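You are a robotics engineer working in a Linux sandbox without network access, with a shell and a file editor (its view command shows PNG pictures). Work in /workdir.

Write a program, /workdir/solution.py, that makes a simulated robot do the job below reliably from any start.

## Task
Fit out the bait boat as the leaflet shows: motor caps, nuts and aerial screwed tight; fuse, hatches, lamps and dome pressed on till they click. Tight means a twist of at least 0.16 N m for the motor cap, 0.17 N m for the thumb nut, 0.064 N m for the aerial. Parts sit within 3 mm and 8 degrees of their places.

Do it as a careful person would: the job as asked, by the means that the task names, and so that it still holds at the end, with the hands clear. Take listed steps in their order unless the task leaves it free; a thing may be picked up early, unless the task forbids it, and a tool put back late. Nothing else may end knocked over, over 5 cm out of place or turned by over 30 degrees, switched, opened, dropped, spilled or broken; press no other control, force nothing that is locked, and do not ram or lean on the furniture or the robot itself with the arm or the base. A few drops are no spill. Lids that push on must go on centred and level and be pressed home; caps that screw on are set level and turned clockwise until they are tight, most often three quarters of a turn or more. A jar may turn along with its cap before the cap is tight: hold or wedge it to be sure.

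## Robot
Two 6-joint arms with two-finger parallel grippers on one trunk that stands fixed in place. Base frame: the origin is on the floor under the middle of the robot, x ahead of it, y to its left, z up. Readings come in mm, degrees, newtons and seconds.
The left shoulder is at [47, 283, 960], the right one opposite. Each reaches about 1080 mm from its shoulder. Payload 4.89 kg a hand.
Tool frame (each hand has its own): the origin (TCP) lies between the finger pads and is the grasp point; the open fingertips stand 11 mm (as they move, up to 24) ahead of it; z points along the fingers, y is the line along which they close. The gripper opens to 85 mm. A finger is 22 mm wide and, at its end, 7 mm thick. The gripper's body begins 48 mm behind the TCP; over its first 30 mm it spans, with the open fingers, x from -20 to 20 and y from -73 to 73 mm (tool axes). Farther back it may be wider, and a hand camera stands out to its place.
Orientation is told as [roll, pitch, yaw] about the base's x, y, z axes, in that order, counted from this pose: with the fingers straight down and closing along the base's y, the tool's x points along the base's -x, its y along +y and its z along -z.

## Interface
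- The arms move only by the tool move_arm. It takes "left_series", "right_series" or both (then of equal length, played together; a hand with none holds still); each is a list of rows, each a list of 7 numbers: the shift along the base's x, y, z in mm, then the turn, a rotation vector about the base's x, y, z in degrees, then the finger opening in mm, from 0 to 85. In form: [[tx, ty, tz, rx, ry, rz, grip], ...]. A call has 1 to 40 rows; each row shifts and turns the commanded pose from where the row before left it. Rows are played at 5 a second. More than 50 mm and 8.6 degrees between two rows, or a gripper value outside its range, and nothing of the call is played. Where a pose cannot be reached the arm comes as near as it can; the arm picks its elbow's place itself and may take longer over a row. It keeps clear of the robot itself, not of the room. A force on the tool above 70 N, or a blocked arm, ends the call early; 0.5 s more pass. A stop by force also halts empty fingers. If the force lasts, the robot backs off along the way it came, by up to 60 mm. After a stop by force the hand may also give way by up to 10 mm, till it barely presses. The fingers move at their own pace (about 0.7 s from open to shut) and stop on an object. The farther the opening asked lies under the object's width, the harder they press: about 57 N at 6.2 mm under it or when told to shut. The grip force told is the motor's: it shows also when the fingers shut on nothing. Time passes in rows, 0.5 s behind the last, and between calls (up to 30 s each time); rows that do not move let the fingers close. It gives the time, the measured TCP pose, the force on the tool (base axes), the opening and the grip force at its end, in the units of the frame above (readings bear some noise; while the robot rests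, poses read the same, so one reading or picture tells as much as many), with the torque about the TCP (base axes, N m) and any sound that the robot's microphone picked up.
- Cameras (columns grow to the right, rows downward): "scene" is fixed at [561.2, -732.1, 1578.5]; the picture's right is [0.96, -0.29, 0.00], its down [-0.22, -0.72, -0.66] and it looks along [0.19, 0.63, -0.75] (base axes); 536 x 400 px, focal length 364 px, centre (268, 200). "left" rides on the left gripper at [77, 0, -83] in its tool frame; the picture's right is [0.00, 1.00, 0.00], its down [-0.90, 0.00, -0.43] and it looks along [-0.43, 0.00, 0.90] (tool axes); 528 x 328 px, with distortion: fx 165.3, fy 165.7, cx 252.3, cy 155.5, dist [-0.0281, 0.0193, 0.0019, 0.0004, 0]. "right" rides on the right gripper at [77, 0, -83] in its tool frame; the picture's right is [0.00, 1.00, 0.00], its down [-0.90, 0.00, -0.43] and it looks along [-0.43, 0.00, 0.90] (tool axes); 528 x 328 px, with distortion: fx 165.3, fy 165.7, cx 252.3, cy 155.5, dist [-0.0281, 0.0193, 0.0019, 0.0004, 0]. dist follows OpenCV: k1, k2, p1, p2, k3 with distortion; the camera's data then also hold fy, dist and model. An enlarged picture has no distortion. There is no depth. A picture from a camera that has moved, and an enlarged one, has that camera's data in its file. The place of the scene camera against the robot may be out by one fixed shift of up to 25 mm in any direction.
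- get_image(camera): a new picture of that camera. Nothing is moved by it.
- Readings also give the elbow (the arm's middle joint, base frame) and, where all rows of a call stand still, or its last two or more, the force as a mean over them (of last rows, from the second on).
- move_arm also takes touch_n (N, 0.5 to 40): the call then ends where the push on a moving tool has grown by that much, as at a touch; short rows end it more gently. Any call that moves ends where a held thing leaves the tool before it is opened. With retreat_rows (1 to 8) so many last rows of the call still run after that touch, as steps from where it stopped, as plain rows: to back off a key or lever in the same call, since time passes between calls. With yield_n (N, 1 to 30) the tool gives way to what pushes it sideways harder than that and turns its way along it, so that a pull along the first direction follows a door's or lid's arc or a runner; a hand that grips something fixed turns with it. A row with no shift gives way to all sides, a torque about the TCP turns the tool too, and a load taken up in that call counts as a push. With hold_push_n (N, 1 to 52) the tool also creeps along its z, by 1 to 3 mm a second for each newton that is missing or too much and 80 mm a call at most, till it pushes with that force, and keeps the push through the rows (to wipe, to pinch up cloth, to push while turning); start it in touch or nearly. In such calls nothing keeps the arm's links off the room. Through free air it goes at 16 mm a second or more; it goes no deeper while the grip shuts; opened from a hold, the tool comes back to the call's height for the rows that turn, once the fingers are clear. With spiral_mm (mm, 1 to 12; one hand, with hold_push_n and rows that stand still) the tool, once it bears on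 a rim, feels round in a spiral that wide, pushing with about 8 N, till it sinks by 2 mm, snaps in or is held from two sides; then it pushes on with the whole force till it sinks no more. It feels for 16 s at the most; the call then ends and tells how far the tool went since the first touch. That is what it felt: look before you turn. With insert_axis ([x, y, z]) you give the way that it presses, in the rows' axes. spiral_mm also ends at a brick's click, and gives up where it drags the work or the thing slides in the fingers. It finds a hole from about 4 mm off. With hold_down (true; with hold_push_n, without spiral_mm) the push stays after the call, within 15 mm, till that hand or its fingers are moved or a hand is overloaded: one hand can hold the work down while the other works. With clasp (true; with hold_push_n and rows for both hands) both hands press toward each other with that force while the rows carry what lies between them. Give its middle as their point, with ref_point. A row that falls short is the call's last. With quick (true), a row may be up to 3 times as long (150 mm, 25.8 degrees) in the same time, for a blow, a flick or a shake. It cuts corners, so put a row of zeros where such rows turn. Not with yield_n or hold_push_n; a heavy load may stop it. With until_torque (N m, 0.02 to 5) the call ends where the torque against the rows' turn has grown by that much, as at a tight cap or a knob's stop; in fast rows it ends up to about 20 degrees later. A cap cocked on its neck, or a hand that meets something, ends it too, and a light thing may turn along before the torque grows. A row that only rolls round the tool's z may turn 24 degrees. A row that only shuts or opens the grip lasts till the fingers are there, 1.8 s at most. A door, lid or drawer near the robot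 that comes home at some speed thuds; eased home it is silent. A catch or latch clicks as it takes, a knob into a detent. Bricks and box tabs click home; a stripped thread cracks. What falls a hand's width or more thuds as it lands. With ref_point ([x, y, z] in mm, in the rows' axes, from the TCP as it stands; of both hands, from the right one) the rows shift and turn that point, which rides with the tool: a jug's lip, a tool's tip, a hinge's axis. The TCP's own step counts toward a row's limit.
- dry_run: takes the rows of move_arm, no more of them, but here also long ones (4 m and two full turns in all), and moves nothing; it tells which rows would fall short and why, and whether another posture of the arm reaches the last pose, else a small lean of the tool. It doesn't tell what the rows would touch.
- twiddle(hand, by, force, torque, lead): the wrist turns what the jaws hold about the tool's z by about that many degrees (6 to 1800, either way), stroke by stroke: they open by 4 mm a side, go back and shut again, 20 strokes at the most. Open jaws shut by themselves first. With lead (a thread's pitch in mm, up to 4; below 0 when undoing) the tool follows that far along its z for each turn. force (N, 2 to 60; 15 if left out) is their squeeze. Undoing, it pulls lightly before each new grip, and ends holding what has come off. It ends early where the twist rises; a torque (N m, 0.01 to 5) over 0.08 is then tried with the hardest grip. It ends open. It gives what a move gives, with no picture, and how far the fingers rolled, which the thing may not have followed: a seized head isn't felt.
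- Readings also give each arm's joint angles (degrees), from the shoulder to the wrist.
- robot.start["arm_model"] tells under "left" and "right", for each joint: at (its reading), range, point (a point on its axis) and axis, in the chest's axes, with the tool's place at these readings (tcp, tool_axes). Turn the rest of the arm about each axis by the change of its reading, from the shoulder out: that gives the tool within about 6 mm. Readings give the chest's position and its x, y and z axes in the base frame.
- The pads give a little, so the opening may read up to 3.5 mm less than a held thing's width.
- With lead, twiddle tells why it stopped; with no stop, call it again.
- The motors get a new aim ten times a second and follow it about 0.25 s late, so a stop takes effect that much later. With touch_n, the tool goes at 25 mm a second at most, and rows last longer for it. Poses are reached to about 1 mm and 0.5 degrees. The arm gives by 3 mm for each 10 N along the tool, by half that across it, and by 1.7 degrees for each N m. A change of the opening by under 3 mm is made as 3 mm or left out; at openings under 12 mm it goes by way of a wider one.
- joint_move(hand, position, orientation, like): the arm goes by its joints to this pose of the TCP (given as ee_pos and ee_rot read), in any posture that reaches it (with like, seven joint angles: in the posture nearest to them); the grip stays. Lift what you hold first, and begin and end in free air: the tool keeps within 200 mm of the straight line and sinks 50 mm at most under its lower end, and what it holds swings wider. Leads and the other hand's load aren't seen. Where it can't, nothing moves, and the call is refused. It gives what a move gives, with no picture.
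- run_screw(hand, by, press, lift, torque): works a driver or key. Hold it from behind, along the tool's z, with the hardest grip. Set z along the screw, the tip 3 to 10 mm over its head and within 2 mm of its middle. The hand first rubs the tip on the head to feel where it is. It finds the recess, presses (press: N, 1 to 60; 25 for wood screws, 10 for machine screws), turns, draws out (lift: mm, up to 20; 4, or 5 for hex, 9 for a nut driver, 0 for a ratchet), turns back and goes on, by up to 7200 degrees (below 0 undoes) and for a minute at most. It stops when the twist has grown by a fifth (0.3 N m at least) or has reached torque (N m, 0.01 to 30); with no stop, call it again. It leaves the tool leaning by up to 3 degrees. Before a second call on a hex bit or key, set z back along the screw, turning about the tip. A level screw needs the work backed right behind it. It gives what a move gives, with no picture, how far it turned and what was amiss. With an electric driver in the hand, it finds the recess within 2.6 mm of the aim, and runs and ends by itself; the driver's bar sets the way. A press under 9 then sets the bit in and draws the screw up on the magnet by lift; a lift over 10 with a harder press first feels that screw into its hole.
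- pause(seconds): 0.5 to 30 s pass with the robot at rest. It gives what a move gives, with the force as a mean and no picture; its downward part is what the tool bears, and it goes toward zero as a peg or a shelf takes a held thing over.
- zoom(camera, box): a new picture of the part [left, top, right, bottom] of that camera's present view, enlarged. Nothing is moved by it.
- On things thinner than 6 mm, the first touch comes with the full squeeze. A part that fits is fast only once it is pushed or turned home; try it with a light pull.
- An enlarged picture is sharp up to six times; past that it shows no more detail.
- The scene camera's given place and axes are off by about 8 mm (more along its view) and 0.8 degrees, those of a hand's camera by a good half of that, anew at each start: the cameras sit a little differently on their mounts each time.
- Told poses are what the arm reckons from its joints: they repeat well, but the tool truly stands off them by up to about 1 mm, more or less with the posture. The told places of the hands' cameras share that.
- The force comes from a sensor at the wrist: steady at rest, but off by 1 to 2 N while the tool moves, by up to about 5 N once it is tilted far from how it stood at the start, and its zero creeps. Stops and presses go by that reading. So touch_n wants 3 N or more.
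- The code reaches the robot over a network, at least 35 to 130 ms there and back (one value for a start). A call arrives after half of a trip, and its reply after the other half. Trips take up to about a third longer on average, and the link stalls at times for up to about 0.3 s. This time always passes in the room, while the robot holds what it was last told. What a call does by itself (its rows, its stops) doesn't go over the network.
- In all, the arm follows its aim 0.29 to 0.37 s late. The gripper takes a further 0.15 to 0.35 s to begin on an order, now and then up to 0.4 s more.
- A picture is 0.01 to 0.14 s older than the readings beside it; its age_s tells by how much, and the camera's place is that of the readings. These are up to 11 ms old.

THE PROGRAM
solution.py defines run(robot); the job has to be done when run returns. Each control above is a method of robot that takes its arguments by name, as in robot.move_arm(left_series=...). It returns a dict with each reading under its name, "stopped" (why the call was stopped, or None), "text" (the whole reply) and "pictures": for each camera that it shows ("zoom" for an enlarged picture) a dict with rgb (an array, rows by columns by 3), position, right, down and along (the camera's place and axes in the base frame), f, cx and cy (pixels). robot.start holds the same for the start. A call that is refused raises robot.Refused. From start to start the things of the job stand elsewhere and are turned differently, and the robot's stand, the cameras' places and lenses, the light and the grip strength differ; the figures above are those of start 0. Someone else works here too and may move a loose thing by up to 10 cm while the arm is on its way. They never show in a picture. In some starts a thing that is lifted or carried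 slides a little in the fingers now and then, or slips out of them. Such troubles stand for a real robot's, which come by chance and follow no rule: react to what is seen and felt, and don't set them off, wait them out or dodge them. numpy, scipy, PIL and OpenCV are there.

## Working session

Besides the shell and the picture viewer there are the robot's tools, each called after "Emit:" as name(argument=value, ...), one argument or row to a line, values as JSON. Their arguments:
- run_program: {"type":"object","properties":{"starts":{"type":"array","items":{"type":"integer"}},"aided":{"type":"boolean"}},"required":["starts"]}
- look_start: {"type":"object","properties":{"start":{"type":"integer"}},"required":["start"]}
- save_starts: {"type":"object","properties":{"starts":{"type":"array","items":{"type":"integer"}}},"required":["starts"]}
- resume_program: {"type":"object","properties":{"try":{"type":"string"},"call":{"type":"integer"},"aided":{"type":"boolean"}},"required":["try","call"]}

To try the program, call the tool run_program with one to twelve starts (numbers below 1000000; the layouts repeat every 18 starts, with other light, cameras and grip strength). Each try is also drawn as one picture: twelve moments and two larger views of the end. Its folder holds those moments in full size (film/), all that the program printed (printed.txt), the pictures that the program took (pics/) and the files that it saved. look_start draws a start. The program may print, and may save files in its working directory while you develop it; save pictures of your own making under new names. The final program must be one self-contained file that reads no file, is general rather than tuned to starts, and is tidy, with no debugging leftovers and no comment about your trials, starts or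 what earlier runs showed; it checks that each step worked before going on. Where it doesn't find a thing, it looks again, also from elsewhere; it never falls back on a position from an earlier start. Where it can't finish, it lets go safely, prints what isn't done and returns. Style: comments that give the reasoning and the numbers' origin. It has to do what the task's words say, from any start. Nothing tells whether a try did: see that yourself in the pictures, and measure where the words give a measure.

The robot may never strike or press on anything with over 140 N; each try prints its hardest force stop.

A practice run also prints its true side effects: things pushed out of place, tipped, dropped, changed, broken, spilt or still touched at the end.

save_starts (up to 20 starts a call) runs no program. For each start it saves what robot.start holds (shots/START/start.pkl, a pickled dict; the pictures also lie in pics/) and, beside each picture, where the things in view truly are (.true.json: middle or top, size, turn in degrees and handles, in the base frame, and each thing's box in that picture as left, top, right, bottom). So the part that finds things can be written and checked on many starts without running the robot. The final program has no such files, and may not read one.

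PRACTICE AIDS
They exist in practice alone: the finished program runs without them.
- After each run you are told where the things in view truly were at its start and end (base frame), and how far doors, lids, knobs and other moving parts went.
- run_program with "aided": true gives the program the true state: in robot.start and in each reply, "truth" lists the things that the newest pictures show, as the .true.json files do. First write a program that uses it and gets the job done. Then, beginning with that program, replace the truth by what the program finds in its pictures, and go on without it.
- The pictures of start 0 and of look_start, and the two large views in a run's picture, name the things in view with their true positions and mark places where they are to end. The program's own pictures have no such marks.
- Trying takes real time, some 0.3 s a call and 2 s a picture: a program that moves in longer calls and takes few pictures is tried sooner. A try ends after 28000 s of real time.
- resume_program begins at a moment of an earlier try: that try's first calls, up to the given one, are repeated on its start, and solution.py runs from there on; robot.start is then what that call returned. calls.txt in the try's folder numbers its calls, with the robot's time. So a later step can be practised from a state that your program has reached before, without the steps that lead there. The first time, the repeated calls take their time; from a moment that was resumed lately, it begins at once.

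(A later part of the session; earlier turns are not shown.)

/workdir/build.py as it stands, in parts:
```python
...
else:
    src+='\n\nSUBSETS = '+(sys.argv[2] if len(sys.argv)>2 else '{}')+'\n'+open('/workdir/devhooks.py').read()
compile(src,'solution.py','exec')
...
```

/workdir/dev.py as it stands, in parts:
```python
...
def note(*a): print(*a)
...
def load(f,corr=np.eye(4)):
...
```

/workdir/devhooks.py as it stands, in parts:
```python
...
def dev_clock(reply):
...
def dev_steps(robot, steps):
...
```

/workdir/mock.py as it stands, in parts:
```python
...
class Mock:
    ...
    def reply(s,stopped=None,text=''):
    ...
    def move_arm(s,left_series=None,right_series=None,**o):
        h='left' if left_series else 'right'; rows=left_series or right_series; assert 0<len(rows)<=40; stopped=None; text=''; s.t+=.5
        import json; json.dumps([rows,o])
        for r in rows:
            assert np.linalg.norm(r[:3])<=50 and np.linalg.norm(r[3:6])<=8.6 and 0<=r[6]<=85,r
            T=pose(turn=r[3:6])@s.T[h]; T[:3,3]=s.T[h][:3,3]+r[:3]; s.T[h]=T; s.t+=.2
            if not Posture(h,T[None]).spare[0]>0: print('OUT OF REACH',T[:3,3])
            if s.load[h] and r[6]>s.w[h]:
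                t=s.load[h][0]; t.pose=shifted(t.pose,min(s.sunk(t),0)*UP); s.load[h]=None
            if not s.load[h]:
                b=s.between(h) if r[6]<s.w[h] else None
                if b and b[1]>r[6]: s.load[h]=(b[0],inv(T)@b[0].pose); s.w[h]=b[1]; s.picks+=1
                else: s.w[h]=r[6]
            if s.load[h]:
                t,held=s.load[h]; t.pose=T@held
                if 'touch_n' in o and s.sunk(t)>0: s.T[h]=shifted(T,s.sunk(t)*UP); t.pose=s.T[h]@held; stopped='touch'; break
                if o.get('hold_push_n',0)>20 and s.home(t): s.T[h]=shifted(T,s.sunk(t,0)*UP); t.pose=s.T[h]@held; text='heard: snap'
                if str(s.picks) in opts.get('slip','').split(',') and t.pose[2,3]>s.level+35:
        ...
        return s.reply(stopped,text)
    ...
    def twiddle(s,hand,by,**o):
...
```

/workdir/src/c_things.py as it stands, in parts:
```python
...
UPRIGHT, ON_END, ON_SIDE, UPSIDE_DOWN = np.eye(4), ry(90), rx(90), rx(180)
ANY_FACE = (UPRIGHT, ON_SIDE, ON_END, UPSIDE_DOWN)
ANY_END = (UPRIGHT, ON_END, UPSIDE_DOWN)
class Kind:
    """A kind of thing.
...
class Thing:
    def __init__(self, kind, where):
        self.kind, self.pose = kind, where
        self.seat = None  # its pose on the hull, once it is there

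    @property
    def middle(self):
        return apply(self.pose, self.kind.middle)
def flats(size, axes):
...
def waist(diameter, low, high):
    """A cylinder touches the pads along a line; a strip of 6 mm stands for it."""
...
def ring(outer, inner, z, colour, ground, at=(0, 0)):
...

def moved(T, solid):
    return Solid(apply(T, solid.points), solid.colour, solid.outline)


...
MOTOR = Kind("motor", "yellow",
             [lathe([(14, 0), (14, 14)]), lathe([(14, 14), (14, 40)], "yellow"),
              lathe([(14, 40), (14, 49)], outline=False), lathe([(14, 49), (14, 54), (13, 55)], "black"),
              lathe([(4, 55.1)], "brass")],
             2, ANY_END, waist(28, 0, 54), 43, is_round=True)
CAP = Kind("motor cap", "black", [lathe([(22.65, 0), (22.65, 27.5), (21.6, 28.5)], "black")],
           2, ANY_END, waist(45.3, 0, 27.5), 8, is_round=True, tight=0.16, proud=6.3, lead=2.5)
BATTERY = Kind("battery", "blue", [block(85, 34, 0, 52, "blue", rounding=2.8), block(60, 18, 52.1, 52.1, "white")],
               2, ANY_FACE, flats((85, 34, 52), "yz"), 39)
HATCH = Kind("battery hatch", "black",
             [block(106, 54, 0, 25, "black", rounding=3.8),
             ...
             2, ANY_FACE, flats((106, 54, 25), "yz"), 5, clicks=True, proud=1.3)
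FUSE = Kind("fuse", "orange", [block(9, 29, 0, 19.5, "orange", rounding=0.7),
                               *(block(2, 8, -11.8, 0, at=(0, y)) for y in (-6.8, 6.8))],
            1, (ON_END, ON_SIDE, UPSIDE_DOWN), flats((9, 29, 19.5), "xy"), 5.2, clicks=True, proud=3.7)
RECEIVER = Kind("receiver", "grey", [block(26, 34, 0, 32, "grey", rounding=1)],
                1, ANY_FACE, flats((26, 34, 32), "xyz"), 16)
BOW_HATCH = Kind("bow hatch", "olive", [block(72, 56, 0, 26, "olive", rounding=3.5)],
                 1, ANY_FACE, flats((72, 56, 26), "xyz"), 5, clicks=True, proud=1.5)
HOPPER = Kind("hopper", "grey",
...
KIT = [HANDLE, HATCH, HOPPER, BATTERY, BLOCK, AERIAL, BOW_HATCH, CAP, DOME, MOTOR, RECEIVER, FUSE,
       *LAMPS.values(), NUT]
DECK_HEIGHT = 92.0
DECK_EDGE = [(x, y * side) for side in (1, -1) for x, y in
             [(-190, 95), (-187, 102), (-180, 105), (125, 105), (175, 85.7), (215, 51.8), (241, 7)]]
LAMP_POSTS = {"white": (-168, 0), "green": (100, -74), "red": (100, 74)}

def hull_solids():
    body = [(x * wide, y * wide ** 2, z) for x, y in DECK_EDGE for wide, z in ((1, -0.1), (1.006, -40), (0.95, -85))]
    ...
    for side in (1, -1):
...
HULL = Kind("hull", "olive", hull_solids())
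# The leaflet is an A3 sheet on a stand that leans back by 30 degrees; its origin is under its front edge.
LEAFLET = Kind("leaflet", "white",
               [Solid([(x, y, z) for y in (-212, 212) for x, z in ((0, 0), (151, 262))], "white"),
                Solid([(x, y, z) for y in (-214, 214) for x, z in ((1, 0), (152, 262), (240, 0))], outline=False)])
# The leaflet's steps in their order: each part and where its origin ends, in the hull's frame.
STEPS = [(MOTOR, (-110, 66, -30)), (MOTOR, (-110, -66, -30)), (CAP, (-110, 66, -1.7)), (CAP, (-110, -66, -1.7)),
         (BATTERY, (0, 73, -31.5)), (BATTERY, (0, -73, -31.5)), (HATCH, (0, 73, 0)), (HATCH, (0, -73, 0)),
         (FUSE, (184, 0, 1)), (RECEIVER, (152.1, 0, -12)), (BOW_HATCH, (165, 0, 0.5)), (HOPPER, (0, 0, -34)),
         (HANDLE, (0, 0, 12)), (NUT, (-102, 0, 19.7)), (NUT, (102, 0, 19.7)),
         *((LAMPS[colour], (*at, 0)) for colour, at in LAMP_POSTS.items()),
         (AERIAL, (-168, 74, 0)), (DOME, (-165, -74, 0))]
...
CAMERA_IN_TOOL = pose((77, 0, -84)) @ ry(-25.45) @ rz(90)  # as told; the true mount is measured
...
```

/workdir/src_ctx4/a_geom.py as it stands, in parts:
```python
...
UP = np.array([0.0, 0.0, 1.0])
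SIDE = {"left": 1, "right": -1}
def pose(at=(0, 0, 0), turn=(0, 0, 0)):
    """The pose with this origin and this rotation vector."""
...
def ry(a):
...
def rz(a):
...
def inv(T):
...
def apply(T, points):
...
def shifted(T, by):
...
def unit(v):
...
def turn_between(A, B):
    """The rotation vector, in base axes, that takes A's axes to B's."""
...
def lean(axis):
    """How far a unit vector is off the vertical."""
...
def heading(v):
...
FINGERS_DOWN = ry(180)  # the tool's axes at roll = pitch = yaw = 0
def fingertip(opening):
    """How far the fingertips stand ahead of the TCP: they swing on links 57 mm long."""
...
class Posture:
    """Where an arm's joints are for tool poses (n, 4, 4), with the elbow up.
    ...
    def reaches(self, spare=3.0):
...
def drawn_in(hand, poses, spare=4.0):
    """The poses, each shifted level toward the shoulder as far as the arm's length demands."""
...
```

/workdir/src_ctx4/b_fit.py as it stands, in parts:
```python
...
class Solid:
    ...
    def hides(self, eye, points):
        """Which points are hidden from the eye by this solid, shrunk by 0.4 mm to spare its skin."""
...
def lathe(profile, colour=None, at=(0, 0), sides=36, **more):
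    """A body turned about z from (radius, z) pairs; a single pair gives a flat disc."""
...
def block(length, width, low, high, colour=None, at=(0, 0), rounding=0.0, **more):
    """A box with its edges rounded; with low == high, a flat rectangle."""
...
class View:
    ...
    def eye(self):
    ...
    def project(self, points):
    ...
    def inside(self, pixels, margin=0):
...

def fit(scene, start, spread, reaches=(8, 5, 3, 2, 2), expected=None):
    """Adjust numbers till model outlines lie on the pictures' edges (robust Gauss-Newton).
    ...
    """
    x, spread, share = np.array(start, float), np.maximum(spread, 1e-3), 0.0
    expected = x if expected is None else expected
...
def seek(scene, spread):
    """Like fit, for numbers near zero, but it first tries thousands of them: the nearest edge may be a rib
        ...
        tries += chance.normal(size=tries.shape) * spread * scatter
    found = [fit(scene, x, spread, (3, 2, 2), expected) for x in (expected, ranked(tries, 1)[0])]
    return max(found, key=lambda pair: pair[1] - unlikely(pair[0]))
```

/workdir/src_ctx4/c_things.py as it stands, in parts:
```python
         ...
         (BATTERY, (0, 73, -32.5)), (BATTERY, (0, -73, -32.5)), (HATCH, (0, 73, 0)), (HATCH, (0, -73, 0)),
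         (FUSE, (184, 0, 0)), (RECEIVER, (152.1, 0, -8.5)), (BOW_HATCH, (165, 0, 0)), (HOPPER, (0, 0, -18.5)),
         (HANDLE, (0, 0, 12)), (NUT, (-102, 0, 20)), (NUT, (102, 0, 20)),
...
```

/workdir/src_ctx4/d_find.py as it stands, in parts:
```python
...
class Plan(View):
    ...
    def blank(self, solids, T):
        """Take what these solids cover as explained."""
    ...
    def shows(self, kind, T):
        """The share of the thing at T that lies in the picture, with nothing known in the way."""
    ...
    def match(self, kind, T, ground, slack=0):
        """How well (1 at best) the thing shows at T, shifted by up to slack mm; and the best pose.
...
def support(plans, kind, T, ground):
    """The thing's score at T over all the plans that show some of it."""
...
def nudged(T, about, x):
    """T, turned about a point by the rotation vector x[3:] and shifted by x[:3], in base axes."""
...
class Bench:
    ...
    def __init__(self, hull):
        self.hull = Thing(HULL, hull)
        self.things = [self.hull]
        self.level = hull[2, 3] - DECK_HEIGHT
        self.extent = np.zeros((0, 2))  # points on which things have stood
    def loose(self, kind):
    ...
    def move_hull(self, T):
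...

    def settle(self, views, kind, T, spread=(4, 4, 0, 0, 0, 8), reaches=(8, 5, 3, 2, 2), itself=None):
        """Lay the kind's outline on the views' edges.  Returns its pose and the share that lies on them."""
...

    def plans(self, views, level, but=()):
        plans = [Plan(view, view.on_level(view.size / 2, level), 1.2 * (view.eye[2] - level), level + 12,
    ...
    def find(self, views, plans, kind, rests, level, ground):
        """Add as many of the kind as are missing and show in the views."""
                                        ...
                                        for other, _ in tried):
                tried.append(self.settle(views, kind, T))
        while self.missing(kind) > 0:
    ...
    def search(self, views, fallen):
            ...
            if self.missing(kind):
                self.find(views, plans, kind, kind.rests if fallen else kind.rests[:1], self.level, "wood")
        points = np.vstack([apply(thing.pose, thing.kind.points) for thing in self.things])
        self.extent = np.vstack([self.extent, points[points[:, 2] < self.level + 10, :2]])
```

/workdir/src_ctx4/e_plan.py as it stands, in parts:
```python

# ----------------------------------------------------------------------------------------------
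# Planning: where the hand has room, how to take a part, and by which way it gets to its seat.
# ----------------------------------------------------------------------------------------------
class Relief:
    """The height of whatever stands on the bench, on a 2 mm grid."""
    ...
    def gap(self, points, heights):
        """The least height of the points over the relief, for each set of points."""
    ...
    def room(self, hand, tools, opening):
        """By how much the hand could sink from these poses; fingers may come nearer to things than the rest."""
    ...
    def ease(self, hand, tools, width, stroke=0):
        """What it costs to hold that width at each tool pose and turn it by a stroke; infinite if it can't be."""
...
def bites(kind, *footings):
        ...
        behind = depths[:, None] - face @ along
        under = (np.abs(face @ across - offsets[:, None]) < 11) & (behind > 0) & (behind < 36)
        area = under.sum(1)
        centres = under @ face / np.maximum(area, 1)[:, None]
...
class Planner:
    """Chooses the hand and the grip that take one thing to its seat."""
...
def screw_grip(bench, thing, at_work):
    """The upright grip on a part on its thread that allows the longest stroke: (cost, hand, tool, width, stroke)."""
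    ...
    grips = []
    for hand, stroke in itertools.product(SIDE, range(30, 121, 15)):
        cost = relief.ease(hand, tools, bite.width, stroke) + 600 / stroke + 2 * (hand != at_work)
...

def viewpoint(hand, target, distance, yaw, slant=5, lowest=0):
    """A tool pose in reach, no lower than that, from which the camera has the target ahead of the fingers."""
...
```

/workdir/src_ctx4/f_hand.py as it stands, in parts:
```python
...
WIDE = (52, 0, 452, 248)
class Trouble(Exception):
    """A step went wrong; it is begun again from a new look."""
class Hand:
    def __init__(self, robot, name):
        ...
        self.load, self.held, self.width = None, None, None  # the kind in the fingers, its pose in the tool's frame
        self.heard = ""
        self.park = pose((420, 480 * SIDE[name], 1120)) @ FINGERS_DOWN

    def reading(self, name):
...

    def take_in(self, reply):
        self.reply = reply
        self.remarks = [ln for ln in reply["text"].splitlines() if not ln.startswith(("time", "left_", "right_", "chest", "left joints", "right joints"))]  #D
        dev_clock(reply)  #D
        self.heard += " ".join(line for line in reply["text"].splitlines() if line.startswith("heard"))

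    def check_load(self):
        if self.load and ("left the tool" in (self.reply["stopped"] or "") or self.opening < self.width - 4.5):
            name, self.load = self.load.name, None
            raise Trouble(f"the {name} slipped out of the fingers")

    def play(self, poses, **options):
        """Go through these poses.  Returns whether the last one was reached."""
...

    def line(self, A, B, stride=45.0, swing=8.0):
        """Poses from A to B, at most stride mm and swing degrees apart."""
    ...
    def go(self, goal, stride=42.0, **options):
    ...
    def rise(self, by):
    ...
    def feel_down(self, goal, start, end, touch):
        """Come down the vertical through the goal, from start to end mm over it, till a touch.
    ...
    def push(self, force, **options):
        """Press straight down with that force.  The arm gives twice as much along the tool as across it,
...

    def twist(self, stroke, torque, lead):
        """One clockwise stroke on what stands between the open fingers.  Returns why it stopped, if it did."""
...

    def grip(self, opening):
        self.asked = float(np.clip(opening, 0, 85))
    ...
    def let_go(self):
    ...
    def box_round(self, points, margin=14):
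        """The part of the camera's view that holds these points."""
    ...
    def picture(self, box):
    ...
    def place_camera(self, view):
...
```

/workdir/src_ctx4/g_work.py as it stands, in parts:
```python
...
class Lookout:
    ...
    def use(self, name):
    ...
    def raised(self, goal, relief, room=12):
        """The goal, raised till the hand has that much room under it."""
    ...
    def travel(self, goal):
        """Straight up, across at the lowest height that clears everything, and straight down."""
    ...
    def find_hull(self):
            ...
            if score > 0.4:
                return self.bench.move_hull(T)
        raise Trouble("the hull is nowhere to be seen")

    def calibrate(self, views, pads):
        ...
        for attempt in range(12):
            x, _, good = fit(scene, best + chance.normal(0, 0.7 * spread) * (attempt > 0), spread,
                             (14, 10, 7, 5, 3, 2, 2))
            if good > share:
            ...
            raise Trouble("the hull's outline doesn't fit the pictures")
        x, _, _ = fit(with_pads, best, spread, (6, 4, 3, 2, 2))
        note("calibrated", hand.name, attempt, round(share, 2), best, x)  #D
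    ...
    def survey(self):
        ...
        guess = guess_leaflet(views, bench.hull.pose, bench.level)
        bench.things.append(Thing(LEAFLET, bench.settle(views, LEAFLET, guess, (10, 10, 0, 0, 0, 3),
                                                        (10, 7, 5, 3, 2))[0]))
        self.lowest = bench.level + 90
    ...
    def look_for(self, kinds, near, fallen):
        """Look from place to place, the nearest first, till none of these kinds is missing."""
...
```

```bash
cd /workdir && python3 - <<'EOF'
def sub(f,a,b):
    s=open(f).read(); assert s.count(a)==1,(f,a,s.count(a)); open(f,'w').write(s.replace(a,b))
def between(f,a,b,new):
    s=open(f).read(); i=s.index(a); j=s.index(b,i) if b else len(s); open(f,'w').write(s[:i]+new+s[j:])
c='src/c_things.py'
sub(c,'''def moved(T, solid):''','''def lid(length, width, height, colour, rounding):
    """A rounded box with the crease round its top, which is easily taken for the outline if left out."""
    inset = 0.29 * rounding
    return [block(length, width, 0, height, colour, rounding=rounding),
            block(length - 2 * inset, width - 2 * inset, height - inset, height - inset, colour)]


def moved(T, solid):''')
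between(c,'CAP = Kind(','BATTERY = Kind','''CAP = Kind("motor cap", "black", [lathe([(22.65, 0), (22.65, 27.5), (21.6, 28.5)], "black"), lathe([(22, 28.2)], "black")],
           2, ANY_END, waist(45.3, 0, 27.5), 8, is_round=True, tight=0.16, proud=4, lead=2.5)
''')
between(c,'HATCH = Kind("battery hatch"','FUSE = Kind','''HATCH = Kind("battery hatch", "black", lid(106, 54, 25, "black", 3.8),
             2, ANY_FACE, flats((106, 54, 25), "yz"), 5, clicks=True, proud=1.3)
''')
sub(c,'[block(72, 56, 0, 26, "olive", rounding=3.5)]','lid(72, 56, 26, "olive", 3.5)')
sub(c,'clicks=True, proud=3.7)','clicks=True, proud=3.2)')
sub(c,'''"xyz"), 5, clicks=True, proud=1.5)''','''"xyz"), 5, clicks=True, proud=2)''')
sub(c,'(MOTOR, (-110, 66, -30)), (MOTOR, (-110, -66, -30)), (CAP, (-110, 66, -1.7)), (CAP, (-110, -66, -1.7))','(MOTOR, (-110, 66, -30.5)), (MOTOR, (-110, -66, -30.5)), (CAP, (-110, 66, 0.3)), (CAP, (-110, -66, 0.3))')
sub(c,'(BATTERY, (0, 73, -31.5)), (BATTERY, (0, -73, -31.5))','(BATTERY, (0, 73, -32)), (BATTERY, (0, -73, -32))')
sub(c,'(FUSE, (184, 0, 1))','(FUSE, (184, 0, 1.5))')
sub(c,'(BOW_HATCH, (165, 0, 0.5))','(BOW_HATCH, (165, 0, 0))')
sub(c,'''        self.seat = None  # its pose on the hull, once it is there
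''','''        self.seat = None  # its pose on the hull, once it is there
        self.fast = False  # whether it has clicked there, or is screwed tight
        self.turned = 0.0  # how far it has been screwed since it was set on
''')

b='src/b_fit.py'
sub(b,'''def fit(scene, start, spread, reaches=(8, 5, 3, 2, 2), expected=None):''','''def fit(scene, spread, start=0.0, reaches=(8, 5, 3, 2, 2), expected=None):''')
sub(b,'''    x, spread, share = np.array(start, float), np.maximum(spread, 1e-3), 0.0''','''    x, spread, share = np.zeros(len(spread)) + start, np.maximum(spread, 1e-3), 0.0''')
sub(b,'fit(scene, x, spread, (3, 2, 2), expected)','fit(scene, spread, x, (3, 2, 2), expected)')

d='src/d_find.py'
between(d,'    def settle(self','    def plans(self','''    def settle(self, views, kind, T, spread, itself=None, method=seek):
        """Lay the kind's outline on the views' edges.  Returns its pose and the share that lies on them."""
        middle = apply(T, kind.middle)
        near = [thing for thing in self.things if thing is not itself
                and np.linalg.norm(thing.middle - middle) < 80 + (thing.kind.size.max() + kind.size.max()) / 2]
        views = [view for view in views if view.inside(view.project(apply(T, kind.skin))).any()]
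        screens = [view.in_the_way + [(thing.kind.solids, inv(view.camera) @ thing.pose) for thing in near]
                   for view in views]
        x, share = method(lambda x: [(view, kind.solids, inv(view.camera) @ nudged(T, middle, x), hiding)
                                     for view, hiding in zip(views, screens)], spread)
        return nudged(T, middle, x), share

    def locate_hull(self, views, spread=(4, 4, 1, 0.3, 0.3, 1.5)):
        """The hull lies loose in its chocks, so it is measured anew before each use, with what is fast on it."""
        hull = pose((*self.hull.pose[:2, 3], self.level + DECK_HEIGHT), (0, 0, heading(self.hull.pose[:3, 0])))
        aboard = [thing for thing in self.things if thing.seat is not None]

        def scene(x):
            items = []
            for view in views:
                T = inv(view.camera) @ hull @ pose(x[:3], x[3:])
                screens = [*view.in_the_way, (HULL.solids, T), *((thing.kind.solids, T @ thing.seat) for thing in aboard)]
                items += [(view, HULL.solids, T, screens)]
                items += [(view, thing.kind.solids, T @ thing.seat, screens) for thing in aboard if thing.fast]
            return items

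        x, share = seek(scene, spread)
        note("hull", (hull @ pose(x[:3], x[3:]))[:3, 3], x, round(share, 2))  #D
        self.hull_seen = share > 0.55
        if self.hull_seen:
            self.move_hull(hull @ pose(x[:3], x[3:]))
        return self.hull_seen

    def review(self, view, wanted=None):
        """Correct the places of the loose things that the view shows well, and forget those that are gone."""
        plan = self.plans([view], self.level, but=self.things)[0]
        for thing in [thing for thing in self.things if thing.kind in KIT and thing.seat is None]:
            kind = thing.kind
            if thing is not wanted and self.unhidden(view.eye, thing) * plan.shows(kind, thing.pose) < 0.85:
                continue
            spread = (4, 4, 0, 0, 0, 0 if kind.is_round and abs(thing.pose[2, 2]) > 0.9 else 5)
            T, share = self.settle([view], kind, thing.pose, spread, thing)
            if share < 0.8:  # shifted along itself, a long thing still fits with its sides; its colour tells
                guess = plan.match(kind, thing.pose, "wood", 25)[1]
                T, share = max((T, share), self.settle([view], kind, guess, spread, thing), key=lambda found: found[1])
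            score = support([plan], kind, T, "wood")
            note("review", kind.name, (T - thing.pose)[:2, 3], round(share, 2), round(score, 2), thing is wanted)  #D
            if share > (0.55 if thing is wanted else 0.7):
                thing.pose = T
            elif thing is wanted or score < 0.1:
                self.things.remove(thing)

    def unhidden(self, eye, thing):
        """The share of the thing's upper half that no other thing hides from the eye."""
        points = apply(thing.pose, thing.kind.skin)
        points = points[points[:, 2] >= thing.middle[2] + (0 if thing.seat is None else 0.3 * thing.kind.size[2])][::3]
        hidden = np.zeros(len(points), bool)
        for other in self.things:
            for solid in other.kind.solids if other is not thing else ():
                hidden |= solid.hides(apply(inv(other.pose), eye), apply(inv(other.pose), points))
        return 1 - hidden.mean()

''')
sub(d,'''        self.things = [self.hull]
''','''        self.hull_seen = True
        self.things = [self.hull]
''')
sub(d,'tried.append(self.settle(views, kind, T))','tried.append(self.settle(views, kind, T, (4, 4, 0, 0, 0, 8), method=fit))')
sub(d,'''                self.find(views, plans, kind, kind.rests if fallen else kind.rests[:1], self.level, "wood")
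''','''                self.find(views, plans, kind, kind.rests if fallen else kind.rests[:1], self.level, "wood")
        if fallen and any(map(self.missing, KIT)):
            deck = self.hull.pose[2, 3]
            plans = self.plans(views, deck, but=[self.hull])
            for plan in plans:
                plan.blank(DECK_FITTINGS, self.hull.pose)
            for kind in filter(self.missing, KIT):
                self.find(views, plans, kind, kind.rests, deck, "olive")
''')
between(c,'def hull_solids():','# The leaflet is an A3','''def hull_body():
    body = [(x * wide, y * wide ** 2, z) for x, y in DECK_EDGE for wide, z in ((1, -0.1), (1.006, -40), (0.95, -85))]
    shaft = lathe([(13.4, 0), (13.4, 21)], outline=False)
    return [Solid(body, "olive", outline=False), Solid([(x, y, 0) for x, y in DECK_EDGE], "olive"),
            *(moved(pose((-185, y, -58), (0, -90, 0)), shaft) for y in (-50, 50)),
            *(block(36, 226, -92, -70, at=(x, 0), outline=False) for x in (-118, 50))]  # the chocks it lies in


def deck_fittings():
    solids = [block(98, 54, 0.01, 0.01), block(27.5, 35.6, 0.01, 0.01, at=(152.1, 0)),  # wells: hopper, receiver
              block(65, 49, 0, 3.9, at=(165, 0), hollow=True),  # the bow hatch's coaming
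              lathe([(8.9, 0), (8.9, 6.8), (8, 7.8)], "black", (-165, -74)),  # posts: dome, aerial
              lathe([(2.8, 0), (2.8, 8.6), (2, 9.6)], "brass", (-168, 74))]
    for colour, at in LAMP_POSTS.items():
        solids += ring(14.6, 11.3, 0.01, colour, "olive", at) + [lathe([(6, 0), (6, 8.2), (4.8, 9.7)], None, at)]
    for side in (1, -1):
        solids += [lathe([(10.65, 0), (10.65, 11), (10, 12)], "black", (102 * side, 0)),  # the handle's boss and stud
                   lathe([(2.9, 12), (2.9, 30.5), (1.9, 32)], None, (102 * side, 0)),
                   lathe([(18.55, 0), (18.55, 8.1), (17.5, 9.1)], "black", (-110, 66 * side)),  # a motor's neck
                   block(99, 47, 0, 3.8, "black", (0, 73 * side)),  # a battery's coaming
                   block(4.4, 32, 0.01, 0.01, "orange", (184 + 3.9 * side, 0))]  # the fuse's holder
    return solids


DECK_FITTINGS = deck_fittings()
HULL = Kind("hull", "olive", hull_body() + DECK_FITTINGS)
''')

e='src/e_plan.py'
sub(e,'''        under = (np.abs(face @ across - offsets[:, None]) < 11) & (behind > 0) & (behind < 36)
''','''        # A pad is 22 by 37 mm, but it holds only with what lies 1.5 mm inside its rounded rim.
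        under = (np.abs(face @ across - offsets[:, None]) < 9.5) & (behind > 1.5) & (behind < 35.5)
''')
sub(e,'''def viewpoint(hand''','''def pressing_pose(bench, hand, point, other_point=None):
    """The cost and the pose of shut fingers on a point, upright if the arm is long enough, and with the
    camera turned away from the point where the other hand presses."""
    leans = [UPRIGHT] + [rz(a) @ ry(by) @ rz(-a) for by in (8, 16, 24) for a in range(0, 360, 45)]
    tools = np.array([pose(point) @ leaning @ rz(turn) @ FINGERS_DOWN @ pose((0, 0, -fingertip(0)))
                      for leaning in leans for turn in range(0, 360, 30)])
    cost = Relief(bench).ease(hand, shifted(tools, 8 * UP), 0)
    if other_point is not None:
        cost += tools[:, :3, 0] @ unit(other_point - point) / 4
    return cost.min(), tools[cost.argmin()]


def viewpoint(hand''')
EOF
```

```text
(no output)
```

```bash
cd /workdir && python3 - <<'EOF'
def sub(f,a,b):
    s=open(f).read(); assert s.count(a)==1,(f,a,s.count(a)); open(f,'w').write(s.replace(a,b))
def between(f,a,b,new):
    s=open(f).read(); i=s.index(a); j=s.index(b,i) if b else len(s); open(f,'w').write(s[:i]+new+s[j:])
f='src/f_hand.py'
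sub(f,'''        self.heard = ""
''','''        self.clicked = False
''')
between(f,'    def take_in(self','    def check_load','''    def take_in(self, reply):
        self.reply = reply
        self.remarks = [ln for ln in reply["text"].splitlines() if not ln.startswith(("time", "left_", "right_", "chest", "left joints", "right joints"))]  #D
        dev_clock(reply)  #D
        sounds = " ".join(line for line in reply["text"].splitlines() if line.startswith("heard"))
        if sounds: note("   ", sounds)  #D
        self.clicked |= "snap" in sounds or "click" in sounds

''')
between(f,'    def play(self','    def line(self','''    def play(self, poses, grips=None, **options):
        """Go through these poses.  Returns whether the last one was reached."""
        for k in range(0, len(poses), 40):
            part = list(poses[k:k + 40])
            rows = [[*map(float, B[:3, 3] - A[:3, 3]), *map(float, turn_between(A, B)), float(grip)]
                    for A, B, grip in zip([self.aim] + part, part, grips or [self.asked] * 40)]
            self.take_in(self.robot.move_arm(**{self.name + "_series": rows}, **options))
            cut_short = bool(self.reply["stopped"]) or "out of reach" in self.reply["text"]
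            # A stop or a push leaves the commanded pose elsewhere; count from where the tool is.
            astray = np.linalg.norm((self.pose - part[-1])[:3, 3]) > 2
            self.aim = self.pose if cut_short or astray or "hold_push_n" in options else part[-1]
            self.check_load()
            if cut_short:
                return False
        return True

''')
between(f,'    def twist(self','    def grip(self','''    def press_till_click(self, forces):
        """Press harder and harder till there is a click, then ease off gently."""
        for force in forces:
            if not self.clicked:
                self.push(force)
                note("pushed", force, self.pose[:3, 3], self.reading("force"), self.reply["stopped"])  #D
        self.push(2)
        note("eased", self.pose[:3, 3], self.reading("force"))  #D

    @staticmethod
    def rolls(start, by):
        """Rows that only roll round the tool's z, which may be 24 degrees long."""
        steps = int(abs(by) / 23) + 1
        return [start @ rz(by * k / steps) for k in range(1, steps + 1)]

    def rolled_from(self, start):
        return heading((inv(start) @ self.aim)[:3, 0])

    def roll_back(self, start, width, shut):
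        """Open by 4 mm a side and roll back to the start.  If asked, shut there with about 25 N and bear
        down with 2 N, so that the thread's first turn catches."""
        angle = self.rolled_from(start)
        way = [self.aim, start @ rz(angle), *self.rolls(start @ rz(angle), -angle)]
        grips = [width + 8] * len(way) + [width - 2] * 2 * shut
        self.asked = grips[-1]
        if not self.play(way + [start, shifted(start, -0.7 * UP)] * shut, grips):
            raise Trouble("the fingers met something between two strokes")

    def tighten(self, stroke, torque, lead):
        """A slow stroke on what stands between the open fingers.  Returns whether the twist rose to the torque."""
        self.take_in(self.robot.twiddle(hand=self.name, by=stroke, force=25, torque=torque, lead=lead))
        self.aim, self.asked = self.pose, min(self.opening, 85.0)
        note("twiddle", self.pose[:3, 3], self.reading("force"), self.reading("torque"), self.remarks)  #D
        return "rose to the torque" in (self.reply["stopped"] or "")

''')

g='src/g_work.py'
sub(g,'''            x, _, good = fit(scene, best + chance.normal(0, 0.7 * spread) * (attempt > 0), spread,
                             (14, 10, 7, 5, 3, 2, 2))''','''            x, good = fit(scene, spread, best + chance.normal(0, 0.7 * spread) * (attempt > 0),
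                          (14, 10, 7, 5, 3, 2, 2))''')
sub(g,'x, _, _ = fit(with_pads, best, spread, (6, 4, 3, 2, 2))','x, _ = fit(with_pads, spread, best, (6, 4, 3, 2, 2))')
sub(g,'''bench.settle(views, LEAFLET, guess, (10, 10, 0, 0, 0, 3),
                                                        (10, 7, 5, 3, 2))[0]))''','''bench.settle(views, LEAFLET, guess, (10, 10, 0, 0, 0, 3), method=fit)[0]))''')
sub(g,'''                return self.bench.move_hull(T)
''','''                self.bench.move_hull(T)
                return view
''')
between(g,'''

# ----------------------------------------------------------------------------------------------
# Fitting the parts.''',None,'''
    def look_at(self, thing, tool):
        """Open the hand over the tool pose, or near there where the camera has a free view from above."""
        hand, relief = self.hand, Relief(self.bench)
        hand.asked = 85

        def choices():
            yield shifted(tool, 65 * UP)
            for turn in (0, 60, -60, 120, -120, 180):
                yield viewpoint(hand.name, thing.middle, 190, heading(-tool[:3, 0]) + turn, 15)

        best = (np.inf, hand.aim)
        for look in choices():
            if look is not None and Posture(hand.name, look[None]).reaches(0)[0]:
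                look = self.raised(look, relief)
                eye = (look @ CAMERA_IN_TOOL)[:3, 3]
                flaw = 1 - self.bench.unhidden(eye, thing) + (lean(unit(eye - thing.middle)) > 42)
                best = min(best, (flaw, look), key=first)
                if flaw < 0.1:
                    break
        self.travel(best[1])
        return hand.picture(hand.box_round(apply(thing.pose, thing.kind.points), 45))

    def locate_hull(self, views):
        if not self.bench.locate_hull(views):
            raise Trouble("the hull isn't where it was seen")


# ----------------------------------------------------------------------------------------------
# Fitting the parts.
# ----------------------------------------------------------------------------------------------
TIPPING = 130  # a hard push ahead of this X is too far beyond the front chock, and lifts the stern
STERN = (-137, 0, 0)  # bare deck between the aft stud and the white lamp's post


class Fitter(Lookout):
    def fit_part(self, kind, at):
        """One step of the leaflet.  After any trouble it goes on from what is seen then."""
        seat, thing = pose(at), None
        for _ in range(12):
            try:
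                if thing is None or thing.seat is None:
                    thing, move = self.choose(kind, seat)
                    if not self.pick(thing, move, seat):
                        thing.seat, thing.fast = seat, kind.clicks
                    elif move.to_seat:
                        self.place(thing, inv(self.bench.hull.pose) @ move.target)
                    else:
                        self.set_down(move.target)
                        continue
                return self.fasten(thing)
            except Trouble as trouble:
                print(f"{kind.name}: {trouble}")
                note("TROUBLE", kind.name, trouble)  #D
                self.recover()
        raise Trouble(f"the {kind.name} could not be fitted")

    def choose(self, kind, seat):
        bench = self.bench
        if not bench.loose(kind):
            self.look_for([kind], bench.hull.pose[:3, 3], fallen=True)
        # One that was set on this seat, but badly, is in the way of any other.
        things = [thing for thing in bench.loose(kind) if self.is_at(thing, seat, 40)] or bench.loose(kind)
        moves = [(thing, Planner(bench, thing, seat).best(self.hand.name)) for thing in things]
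        moves = [(thing, move) for thing, move in moves if move]
        if not moves:
            raise Trouble("no grip reaches it" if things else "it is nowhere to be seen")
        thing, move = min(moves, key=lambda pair: pair[1].cost + (pair[1].hand != self.hand.name))
        note("MOVE", kind.name, move.hand, "cost", round(move.cost, 1), "to seat" if move.to_seat else "to bench",  #D
             "lean", round(lean(-move.pick[:3, 2])), round(lean(-(move.target @ move.bite.tool)[:3, 2])), thing.middle)  #D
        return thing, move

    def is_at(self, thing, seat, within):
        return np.linalg.norm(apply(self.bench.hull.pose @ seat, thing.kind.middle) - thing.middle) < within

    def recover(self):
        """Get the fingers free and clear, and find again whatever is lost."""
        hand, bench, thing = self.hand, self.bench, self.carried
        try:
            if hand.load:
                self.set_down(thing.pose)
        except Trouble:
            if hand.load:
                raise
        if self.carried:
            bench.things.remove(thing)
            self.carried = None
        near = hand.pose[:3, 3]
        hand.grip(hand.opening + 6)
        hand.rise(50)
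        if not bench.hull_seen:
            view = self.find_hull()
            bench.locate_hull([view], (10, 10, 1, 0.3, 0.3, 3))
            bench.review(view)
        self.look_for(KIT, near, fallen=True)

    def come_down(self, tool, width, thing):
        """Lower the open fingers round the thing, as wide as there is room for, ready to stop at a touch."""
        hand, relief = self.hand, Relief(self.bench, but=thing)
        opening = next((width + extra for extra in (24, 16, 9)
                        if relief.room(hand.name, tool[None], width + extra)[0] >= -1), None)
        if opening is None:
            raise Trouble("the fingers have no room there")
        hand.grip(opening)
        over = self.raised(tool, Relief(self.bench))
        self.travel(over)
        hand.feel_down(tool, over[2, 3] - tool[2, 3], 0, 6)
        if hand.pose[2, 3] > tool[2, 3] + 3:
            raise Trouble("the fingers met something on their way down")
        hand.aim = hand.pose
        hand.play([tool])
        note("came down", (hand.pose - tool)[:3, 3], opening, hand.reading("force"), hand.reply["stopped"])  #D

    def pick(self, thing, move, seat):
        """Take the thing.  Returns False if it stands on the seat and withstands a light pull."""
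        hand, before = self.use(move.hand), thing.pose
        self.bench.review(self.look_at(thing, move.pick), thing)
        if thing not in self.bench.things:
            raise Trouble("it isn't where it was seen")
        note("seen", thing.middle, (thing.pose - before)[:3, 3], turn_between(before, thing.pose)[2].round(1))  #D
        self.come_down(thing.pose @ inv(before) @ move.pick, move.bite.width, thing)
        hand.grip(0)
        note("gripped", hand.opening, "for", move.bite.width, hand.reading("force"))  #D
        if not -4.5 < hand.opening - move.bite.width < 2.5 + 3 * (move.bite.cost >= 5):
            hand.grip(max(hand.opening, move.bite.width) + 9)
            raise Trouble("the fingers didn't close on it as they should")
        self.carried = thing
        hand.load, hand.held, hand.width = thing.kind, inv(hand.pose) @ thing.pose, hand.opening
        hand.held = nudged(inv(move.bite.tool), np.zeros(3), np.r_[(hand.held - inv(move.bite.tool))[:3, 3] * (1, 0, 1), 0, 0, 0])
        if (thing.kind.clicks or thing.kind.tight) and self.is_at(thing, seat, 8):
            if not hand.go(shifted(hand.aim, 12 * UP), 3, touch_n=8):
                hand.push(2)
                self.release()
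                return False
        dev_held(self, thing)  #D
        return True

    def gauge_load(self, views):
        """Measure how the part lies in the fingers.  Mostly it is where it was taken, but it may have slid
        along the pads or turned between them."""
        hand = self.hand
        middle = apply(hand.held, hand.load.middle)

        def scene(x):
            return [(view, hand.load.solids, inv(view.camera) @ view.tool @ nudged(hand.held, middle, x), view.in_the_way[:1])
                    for view in views]

        best, share = np.zeros(6), 0
        for spread in [(0.7, 0.6, 0.7, 0.4, 0.7, 0.4), (3, 0.6, 4, 1, 5, 1), (9, 0.6, 7, 1, 12, 1)]:
            x, good = seek(scene, spread)
            note("load", x, round(good, 2))  #D
            if good > share + 0.07:
                best, share = x, good
            if share > 0.88:
                break
        if share > 0.4:
            hand.held = nudged(hand.held, middle, best)
        for view in views:
            hand.place_camera(view)

    def look_at_load(self, target):
        """A wide picture, and a close one of the load's end near the camera with the place where it is to go."""
        hand = self.hand
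        ahead = apply(hand.held, hand.load.points)[:, 0]
        near_end = hand.load.points[ahead > ahead.max() - 110]
        box = hand.box_round(np.vstack([apply(hand.pose @ hand.held, near_end), apply(target, near_end)]), 25)
        views = [hand.picture(WIDE), hand.picture(box)]
        self.gauge_load(views)
        return views

    def carry_over(self, target, clear):
        """Bring the load over the target pose, that far above the highest thing that it has to pass."""
        hand, relief = self.hand, Relief(self.bench, but=self.carried)
        entry = max(-relief.gap(apply(target, hand.load.skin), relief.mid), 0)
        self.travel(drawn_in(hand.name, shifted(target @ inv(hand.held), (entry + clear) * UP)[None])[0])
        return entry

    def set_down(self, target):
        hand, thing = self.hand, self.carried
        entry = self.carry_over(target, 30)
        self.look_at_load(target)
        goal = target @ inv(hand.held)
        hand.feel_down(goal, entry + 15, -6, 5)
        note("set down", (hand.pose - goal)[:3, 3], hand.reply["stopped"])  #D
        thing.pose = target
        self.release()

    def release(self):
        self.hand.let_go()
        self.carried = None
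        self.hand.rise(45)

    def place(self, thing, seat):
        """Put the load on its seat, which is given in the hull's frame, and press on it if it clicks."""
        hand, bench, kind = self.hand, self.bench, thing.kind
        for _ in range(3):
            entry = self.carry_over(bench.hull.pose @ seat, 22)
            self.locate_hull(self.look_at_load(bench.hull.pose @ seat))
            goal = bench.hull.pose @ seat @ inv(hand.held)
            hand.go(shifted(goal, (entry + 8) * UP), 8)
            hand.clicked = False
            hand.feel_down(goal, entry + 6, -4, 9)
            note("touched", (hand.pose - goal)[:3, 3], turn_between(goal, hand.pose), "entry", round(entry, 1),  #D
                 hand.reading("force"), bool(hand.reply["stopped"]))  #D
            if hand.pose[2, 3] - goal[2, 3] > kind.proud + 2.5:
                hand.push(12, spiral_mm=4)
                note("spiral", (hand.pose - goal)[:3, 3], hand.remarks)  #D
                hand.push(2)
            if hand.pose[2, 3] - goal[2, 3] <= kind.proud + 2.5:
                break
        else:
            raise Trouble("it doesn't go onto its seat")
        if kind.clicks:  # a leaning hand also pushes sideways, and would shift the hull
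            gently = lean(-goal[:3, 2]) > 20 or seat[0, 3] > TIPPING
            hand.press_till_click([16] if gently else [18, 34, 50])
        thing.seat, thing.pose = seat, bench.hull.pose @ seat
        thing.fast, thing.turned = kind.clicks and hand.clicked, 0.0
        self.release()

    def inspect(self, thing, proud):
        """See that the part stands on its seat, that far over its home; in doubt, from a second side too."""
        hand, bench, kind = self.hand, self.bench, thing.kind
        views = []
        for turn in (0, 100):
            views.append(self.look_at(thing, hand.aim @ rz(turn * -np.sign(Posture(hand.name, hand.aim[None]).roll[0]))))
            self.locate_hull(views)
            home = shifted(bench.hull.pose @ thing.seat, proud * UP)
            T, share = bench.settle(views, kind, home, (1.5, 1.5, 2, 2, 2, 0 if kind.is_round else 1.5), thing)
            off = apply(T, kind.middle) - apply(home, kind.middle)
            note("on seat", kind.name, off, turn_between(home, T), round(share, 2))  #D
            if share > 0.5 and np.hypot(*off[:2]) < 2.8 and off[2] < 3 and np.linalg.norm(turn_between(home, T)) < 6:
                return
        thing.seat, thing.pose, thing.fast = None, T, False
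        if share < 0.5:
            bench.things.remove(thing)
        raise Trouble("it doesn't sit on its seat as it should")

    def fasten(self, thing):
        kind = thing.kind
        if thing.fast:
            return
        self.inspect(thing, kind.proud * (thing.turned < 360))
        if kind.clicks:
            thing.fast = self.press_on_top(thing)
        elif kind.tight:
            thing.fast = self.screw(thing)
        else:
            return
        if not thing.fast:
            thing.seat = None
            raise Trouble("it doesn't click" if kind.clicks else "it doesn't come tight")

    def touch_down(self, tool):
        hand = self.hand
        hand.grip(0)
        over = self.raised(tool, Relief(self.bench))
        self.travel(over)
        touched = hand.feel_down(tool, over[2, 3] - tool[2, 3], -6, 5)
        note("touch down", hand.name, (hand.pose - tool)[:3, 3], round(lean(-tool[:3, 2])), hand.reading("force"))  #D
        if not touched or hand.pose[2, 3] > tool[2, 3] + 6:
            raise Trouble("the fingers didn't meet what they were to press on")

    def press_on_top(self, thing):
        """Press the part home with shut fingers.  Returns whether it clicked."""
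        bench, kind = self.bench, thing.kind
        top = apply(thing.pose, (0, 0, kind.points[:, 2].max() + kind.proud))
        if thing.seat[0, 3] < TIPPING:
            name = min(SIDE, key=lambda name: pressing_pose(bench, name, top)[0] + (name != self.hand.name))
            return self.press_at(self.use(name), pressing_pose(bench, name, top)[1])
        stern = apply(bench.hull.pose, STERN)
        holder, presser = (self.hands[name] for name in sorted(SIDE, key=lambda name: SIDE[name] * (top - stern)[1]))
        hold, press = pressing_pose(bench, holder.name, stern, top)[1], pressing_pose(bench, presser.name, top, stern)[1]
        if self.hand is presser:
            self.travel(self.raised(press, Relief(bench), 40))
        self.hand = holder
        try:
            self.touch_down(hold)
            holder.push(30, hold_down=True)
            note("holding", holder.pose[:3, 3], holder.reading("force"))  #D
            return self.press_at(presser, press)
        finally:
            self.hand = holder
            if holder.reading("force")[2] > 10:
                holder.push(2)
            holder.rise(30)
            self.use(presser.name)

    def press_at(self, hand, tool):
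        self.hand, hand.clicked = hand, False
        self.touch_down(tool)
        hand.press_till_click([20, 32, 44, 52, 52])
        hand.rise(30)
        return hand.clicked

    def screw(self, thing):
        """Run the part down in quick strokes, then tighten it slowly.  Returns whether it came tight."""
        kind, bench = thing.kind, self.bench
        cost, name, tool, width, stroke = screw_grip(bench, thing, self.hand.name)
        note("screw grip", name, stroke, round(cost, 1), heading(tool[:3, 1]).round())  #D
        if not np.isfinite(cost):
            raise Trouble("no hand has room to turn it")
        if name != self.hand.name:
            before = bench.hull.pose
            self.use(name)
            self.locate_hull([self.look_at(thing, tool)])
            tool = bench.hull.pose @ inv(before) @ tool
        hand, thread = self.hand, 360 * kind.proud / kind.lead
        self.come_down(tool, width, thing)
        unloaded, tight = hand.reading("force"), False
        for _ in range(int((1.5 * thread + 720) / stroke)):
            hand.roll_back(tool, width, shut=True)
            f0, t0 = hand.reading("force") - unloaded, hand.reading("torque")  #D
            if abs(hand.opening - width) > 3:
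                raise Trouble("the fingers didn't close on it as they should")
            free = hand.play(hand.rolls(hand.aim, stroke), until_torque=0.6 * kind.tight)
            thing.turned += hand.rolled_from(tool)
            note("stroke", round(thing.turned), hand.opening, (hand.pose - tool)[:3, 3], f0, hand.reading("force") - unloaded, t0[2], hand.reading("torque"), hand.remarks)  #D
            # A side force shows that the tool is off the thread's axis; the arm gives 0.15 mm for each newton.
            tool = shifted(tool, (hand.reading("force") - unloaded) * (0.1, 0.1, 0))
            if not free:
                if dev_ramp(hand, kind, tool, width): break  #D
                hand.roll_back(tool, width, shut=False)
                tight = hand.tighten(min(stroke, 60), 1.4 * kind.tight, kind.lead)
                if tight:
                    break
        hand.grip(width + 9)
        hand.rise(45)
        if tight and thing.turned < 0.6 * thread:
            self.inspect(thing, -1)
        return tight


def run(robot):
    fitter = Fitter(robot)
    left = list(STEPS)
    left = dev_steps(robot, left)  #D
    try:
        fitter.survey()
        note("survey", [(thing.kind.name, thing.middle.round().tolist()) for thing in fitter.bench.things])  #D
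        while left:
            fitter.fit_part(*left[0])
            left.pop(0)
    except Trouble as trouble:
        print(f"Stopped: {trouble}.  Not fitted: {', '.join(kind.name for kind, _ in left)}.")
    fitter.travel(fitter.hand.park)
''')
sub('src/e_plan.py','range(30, 121, 15)','range(30, 166, 15)')
open('devhooks.py','a').write('''
def dev_ramp(hand, kind, tool, width):
    return False
def dev_held(fitter, thing):
    pass
''')
EOF
sed -i 's/assert np.linalg.norm(r\[:3\])<=50 and np.linalg.norm(r\[3:6\])<=8.6 and/assert np.linalg.norm(r[:3])<=50 and np.linalg.norm(r[3:6])<=(24 if np.linalg.norm(r[:3])<1e-6 else 8.6) and/' mock.py; cat t15.py; python3 t15.py found10.pkl 2>&1 | cut -c1-400 | tail -40
```

```text
exec(open('dev.py').read())
import time
found=pickle.load(open(sys.argv[1],'rb'))
K={k.name:k for k in KIT+[HULL,LEAFLET]}
tl=lambda T:int(round(lean(-T[:3,2])))
for st in ([int(a) for a in sys.argv[2:]] or found):
    t0=time.time(); B=Bench(found[st][0][1]); B.things+=[Thing(K[n],T) for n,T in found[st][1:]]
    B.search([],False); out=[]; work='left'
    for kind,at in STEPS:
        if not B.loose(kind): continue
        txt=kind.name+':'
        for k in range(3):
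            ms=[(Planner(B,t,pose(at)).best(work),t) for t in B.loose(kind)]; ms=[m for m in ms if m[0]]
            if not ms:
                txt+='NONE'; t=B.loose(kind)[0]; R=Relief(B,t); print('  ',kind.name,t.middle,(t.middle-B.hull.pose[:3,3])[:2],round(heading(t.pose[:3,1])))
                for h in SIDE:
                  L=[]
                  for b in bites(kind,footing(kind,t.pose),footing(kind,kind.rests[0])):
                    T=Planner(B,t,pose(at)).alike(t.pose)@b.tool; P=Posture(h,T); f,r=hand_points(round(b.width+9))
                    for i in np.where(P.reaches(0))[0]: L.append((round(float(R.room(h,T[i:i+1],b.width+9)[0])),tl(T[i]),int(P.spare[i]),int(R.gap(carried(T[i:i+1],f),R.near)[0]),int(R.gap(carried(T[i:i+1],r),R.wide)[0]),int(R.arm_gap(h,T[i:i+1])[0])))
                  print('     ',h,sorted(L)[::-1][:5])
                break
            m,t=min(ms,key=lambda m:m[0].cost); work=m.hand
            txt+='~'*int(m.bite.cost>=5)+f'{m.hand[0]}{tl(m.pick)}/{tl(m.target@m.bite.tool)}({m.cost:.0f})'; t.pose=m.target
            if m.to_seat: break
            txt+='>'
        t.seat=pose(at); t.pose=B.hull.pose@t.seat
        if '>' in txt or 'NONE' in txt or m.cost>(13 if 'lamp' in txt or 'fuse' in txt else 4): out.append(txt)
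    print(st,B.hull.pose[:2,3].round(),round(time.time()-t0),' '.join(out),flush=True)
20 [716. -25.] 14 fuse:r60/30(13) receiver:r0/0(33)>r0/0(33)>r0/0(33)> thumb nut:r15/15(6) white lamp:r15/15(16)>l45/45(11) aerial:r15/15(4) dome:r15/15(5)
21 [764.  25.] 24 fuse:r0/0(17)>r60/30(13) receiver:r0/0(33)>r0/0(33)>r0/0(33)> white lamp:r0/0(15)>r45/45(11) green lamp:~r0/0(22)>r45/45(11) aerial:l15/15(4) dome:~r28/28(19)>r0/0(3)
22 [764. 125.] 12 fuse:r0/0(17)>r60/30(13) receiver:r30/30(39)>r15/15(35)>r15/15(35)> aerial:l15/15(5) dome:l15/15(5)
23 [715. -24.] 12 fuse:r0/0(17)>r60/30(13) receiver:r0/0(33)>r0/0(33)>r0/0(33)> aerial:r15/15(4) dome:~r0/0(14)>r0/0(3)
25 [716. -24.] 15 fuse:r0/0(17)>r60/30(13) receiver:r0/0(33)>r0/0(33)>r0/0(33)> red lamp:r0/0(15)>r45/45(11) aerial:r15/15(4)
   thumb nut [646.92 -43.05 746.5 ] [-117.8   -17.37] 90
      left [(-71, 60, 280, -71, -20, 6), (-71, 60, 280, -71, -20, 6), (-73, 60, 280, -72, 17, 6), (-73, 60, 280, -72, 17, 6), (-75, 45, 287, -74, 15, 77)]
      right [(-71, 60, 339, -71, -20, 3), (-71, 60, 339, -71, -20, 3), (-73, 60, 339, -72, 17, 3), (-73, 60, 339, -72, 17, 3), (-75, 45, 346, -74, 15, 74)]
26 [765. -26.] 33 fuse:l0/0(17)>l60/30(13) receiver:~r0/0(41)>r0/0(33)>r0/0(33)> thumb nut:NONE white lamp:r15/15(16)>l45/45(11) green lamp:r0/0(14)>r45/45(11) red lamp:r0/0(15)>r45/45(11) aerial:r15/15(5)
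27 [715.  76.] 17 fuse:r0/0(17)>r60/30(13) receiver:r0/0(33)>r0/0(33)>r0/0(33)> white lamp:r30/60(13) red lamp:r0/0(15)>r45/45(11) aerial:l15/15(4)
28 [815.  76.] 11 fuse:r60/30(14) receiver:~r20/20(46)>r0/0(33)>r0/0(33)> white lamp:r30/60(13) green lamp:~r20/20(24)>r45/45(11) aerial:l15/15(4)
29 [666. -74.] 28 battery hatch:~l10/10(13)>l0/0(0) fuse:r60/30(13) receiver:r0/0(33)>r0/0(33)>r0/0(33)> hopper:r60/60(21)>r0/0(1) thumb nut:r15/15(6) green lamp:r0/0(14)>r45/45(11) red lamp:r0/0(15)>r45/45(11)
30 [715.  26.] 13 fuse:r60/30(13) receiver:r0/0(33)>r0/0(33)>r0/0(33)> red lamp:r0/0(15)>r45/45(11)
31 [666.  24.] 15 fuse:r0/0(17)>r60/30(13) receiver:r0/0(33)>r0/0(33)>r0/0(33)> aerial:r15/15(4)
```

```bash
cd /workdir && ls runs/010_start26 | head -40; sed -n 1,30p t12.py
```

```text
calls.txt
film
film.png
left_c0.pkl
left_c0.png
left_c1.pkl
left_c1.png
left_c2.pkl
left_c2.png
left_f.pkl
left_f.png
left_s0.pkl
left_s0.png
left_s1.pkl
left_s1.png
left_w.pkl
left_w.png
log.txt
pics
printed.txt
right_c0.pkl
right_c0.png
right_c1.pkl
right_c1.png
right_c2.pkl
right_c2.png
right_f.pkl
right_f.png
right_s0.pkl
right_s0.png
right_s1.pkl
right_s1.png
right_w.pkl
right_w.png
solution.py
__name__='x'
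exec(open('t11.py').read())
import json
NAME={'handle':'carry handle','hopper':'bait hopper','battery':'battery pack','motor':'drive motor'}
res={}
for st in ([int(a) for a in sys.argv[1:]] or cal):
    if st==24: continue
    t0=time.time(); line=[]
    def note(*a): line.append(a)
    V=views(st); H=cal[st]['right'][1]; B=Bench(H)
    B.things.append(Thing(LEAFLET,B.settle(V,LEAFLET,guess_leaflet(V,H,B.level),(10,10,0,0,0,3),(10,7,5,3,2))[0]))
    B.search(V,False)
    truth=[u for h in ('scene','left','right') for u in json.load(open(f'shots/{st%18}/pics/000_{h}.true.json'))['things']]
    bad=[]
    for t in B.things:
        d=[np.linalg.norm(np.array(u['centre'][:2])-t.middle[:2]) for u in truth if u['name']==NAME.get(t.kind.name,t.kind.name)]
        if d and min(d)>3: bad.append((t.kind.name,round(min(d))))
    print(st,round(time.time()-t0),'missing',[k.name for k in KIT if B.missing(k)],'off',bad,'weak',[(a[1],a[2][0]) for a in line if a[0]=='found' and a[2][0][0]<.25],[a for a in line if a[0]!='found'],flush=True)
    res[st]=[(t.kind.name,t.pose) for t in B.things]
pickle.dump(res,open('found10.pkl','wb'))
```

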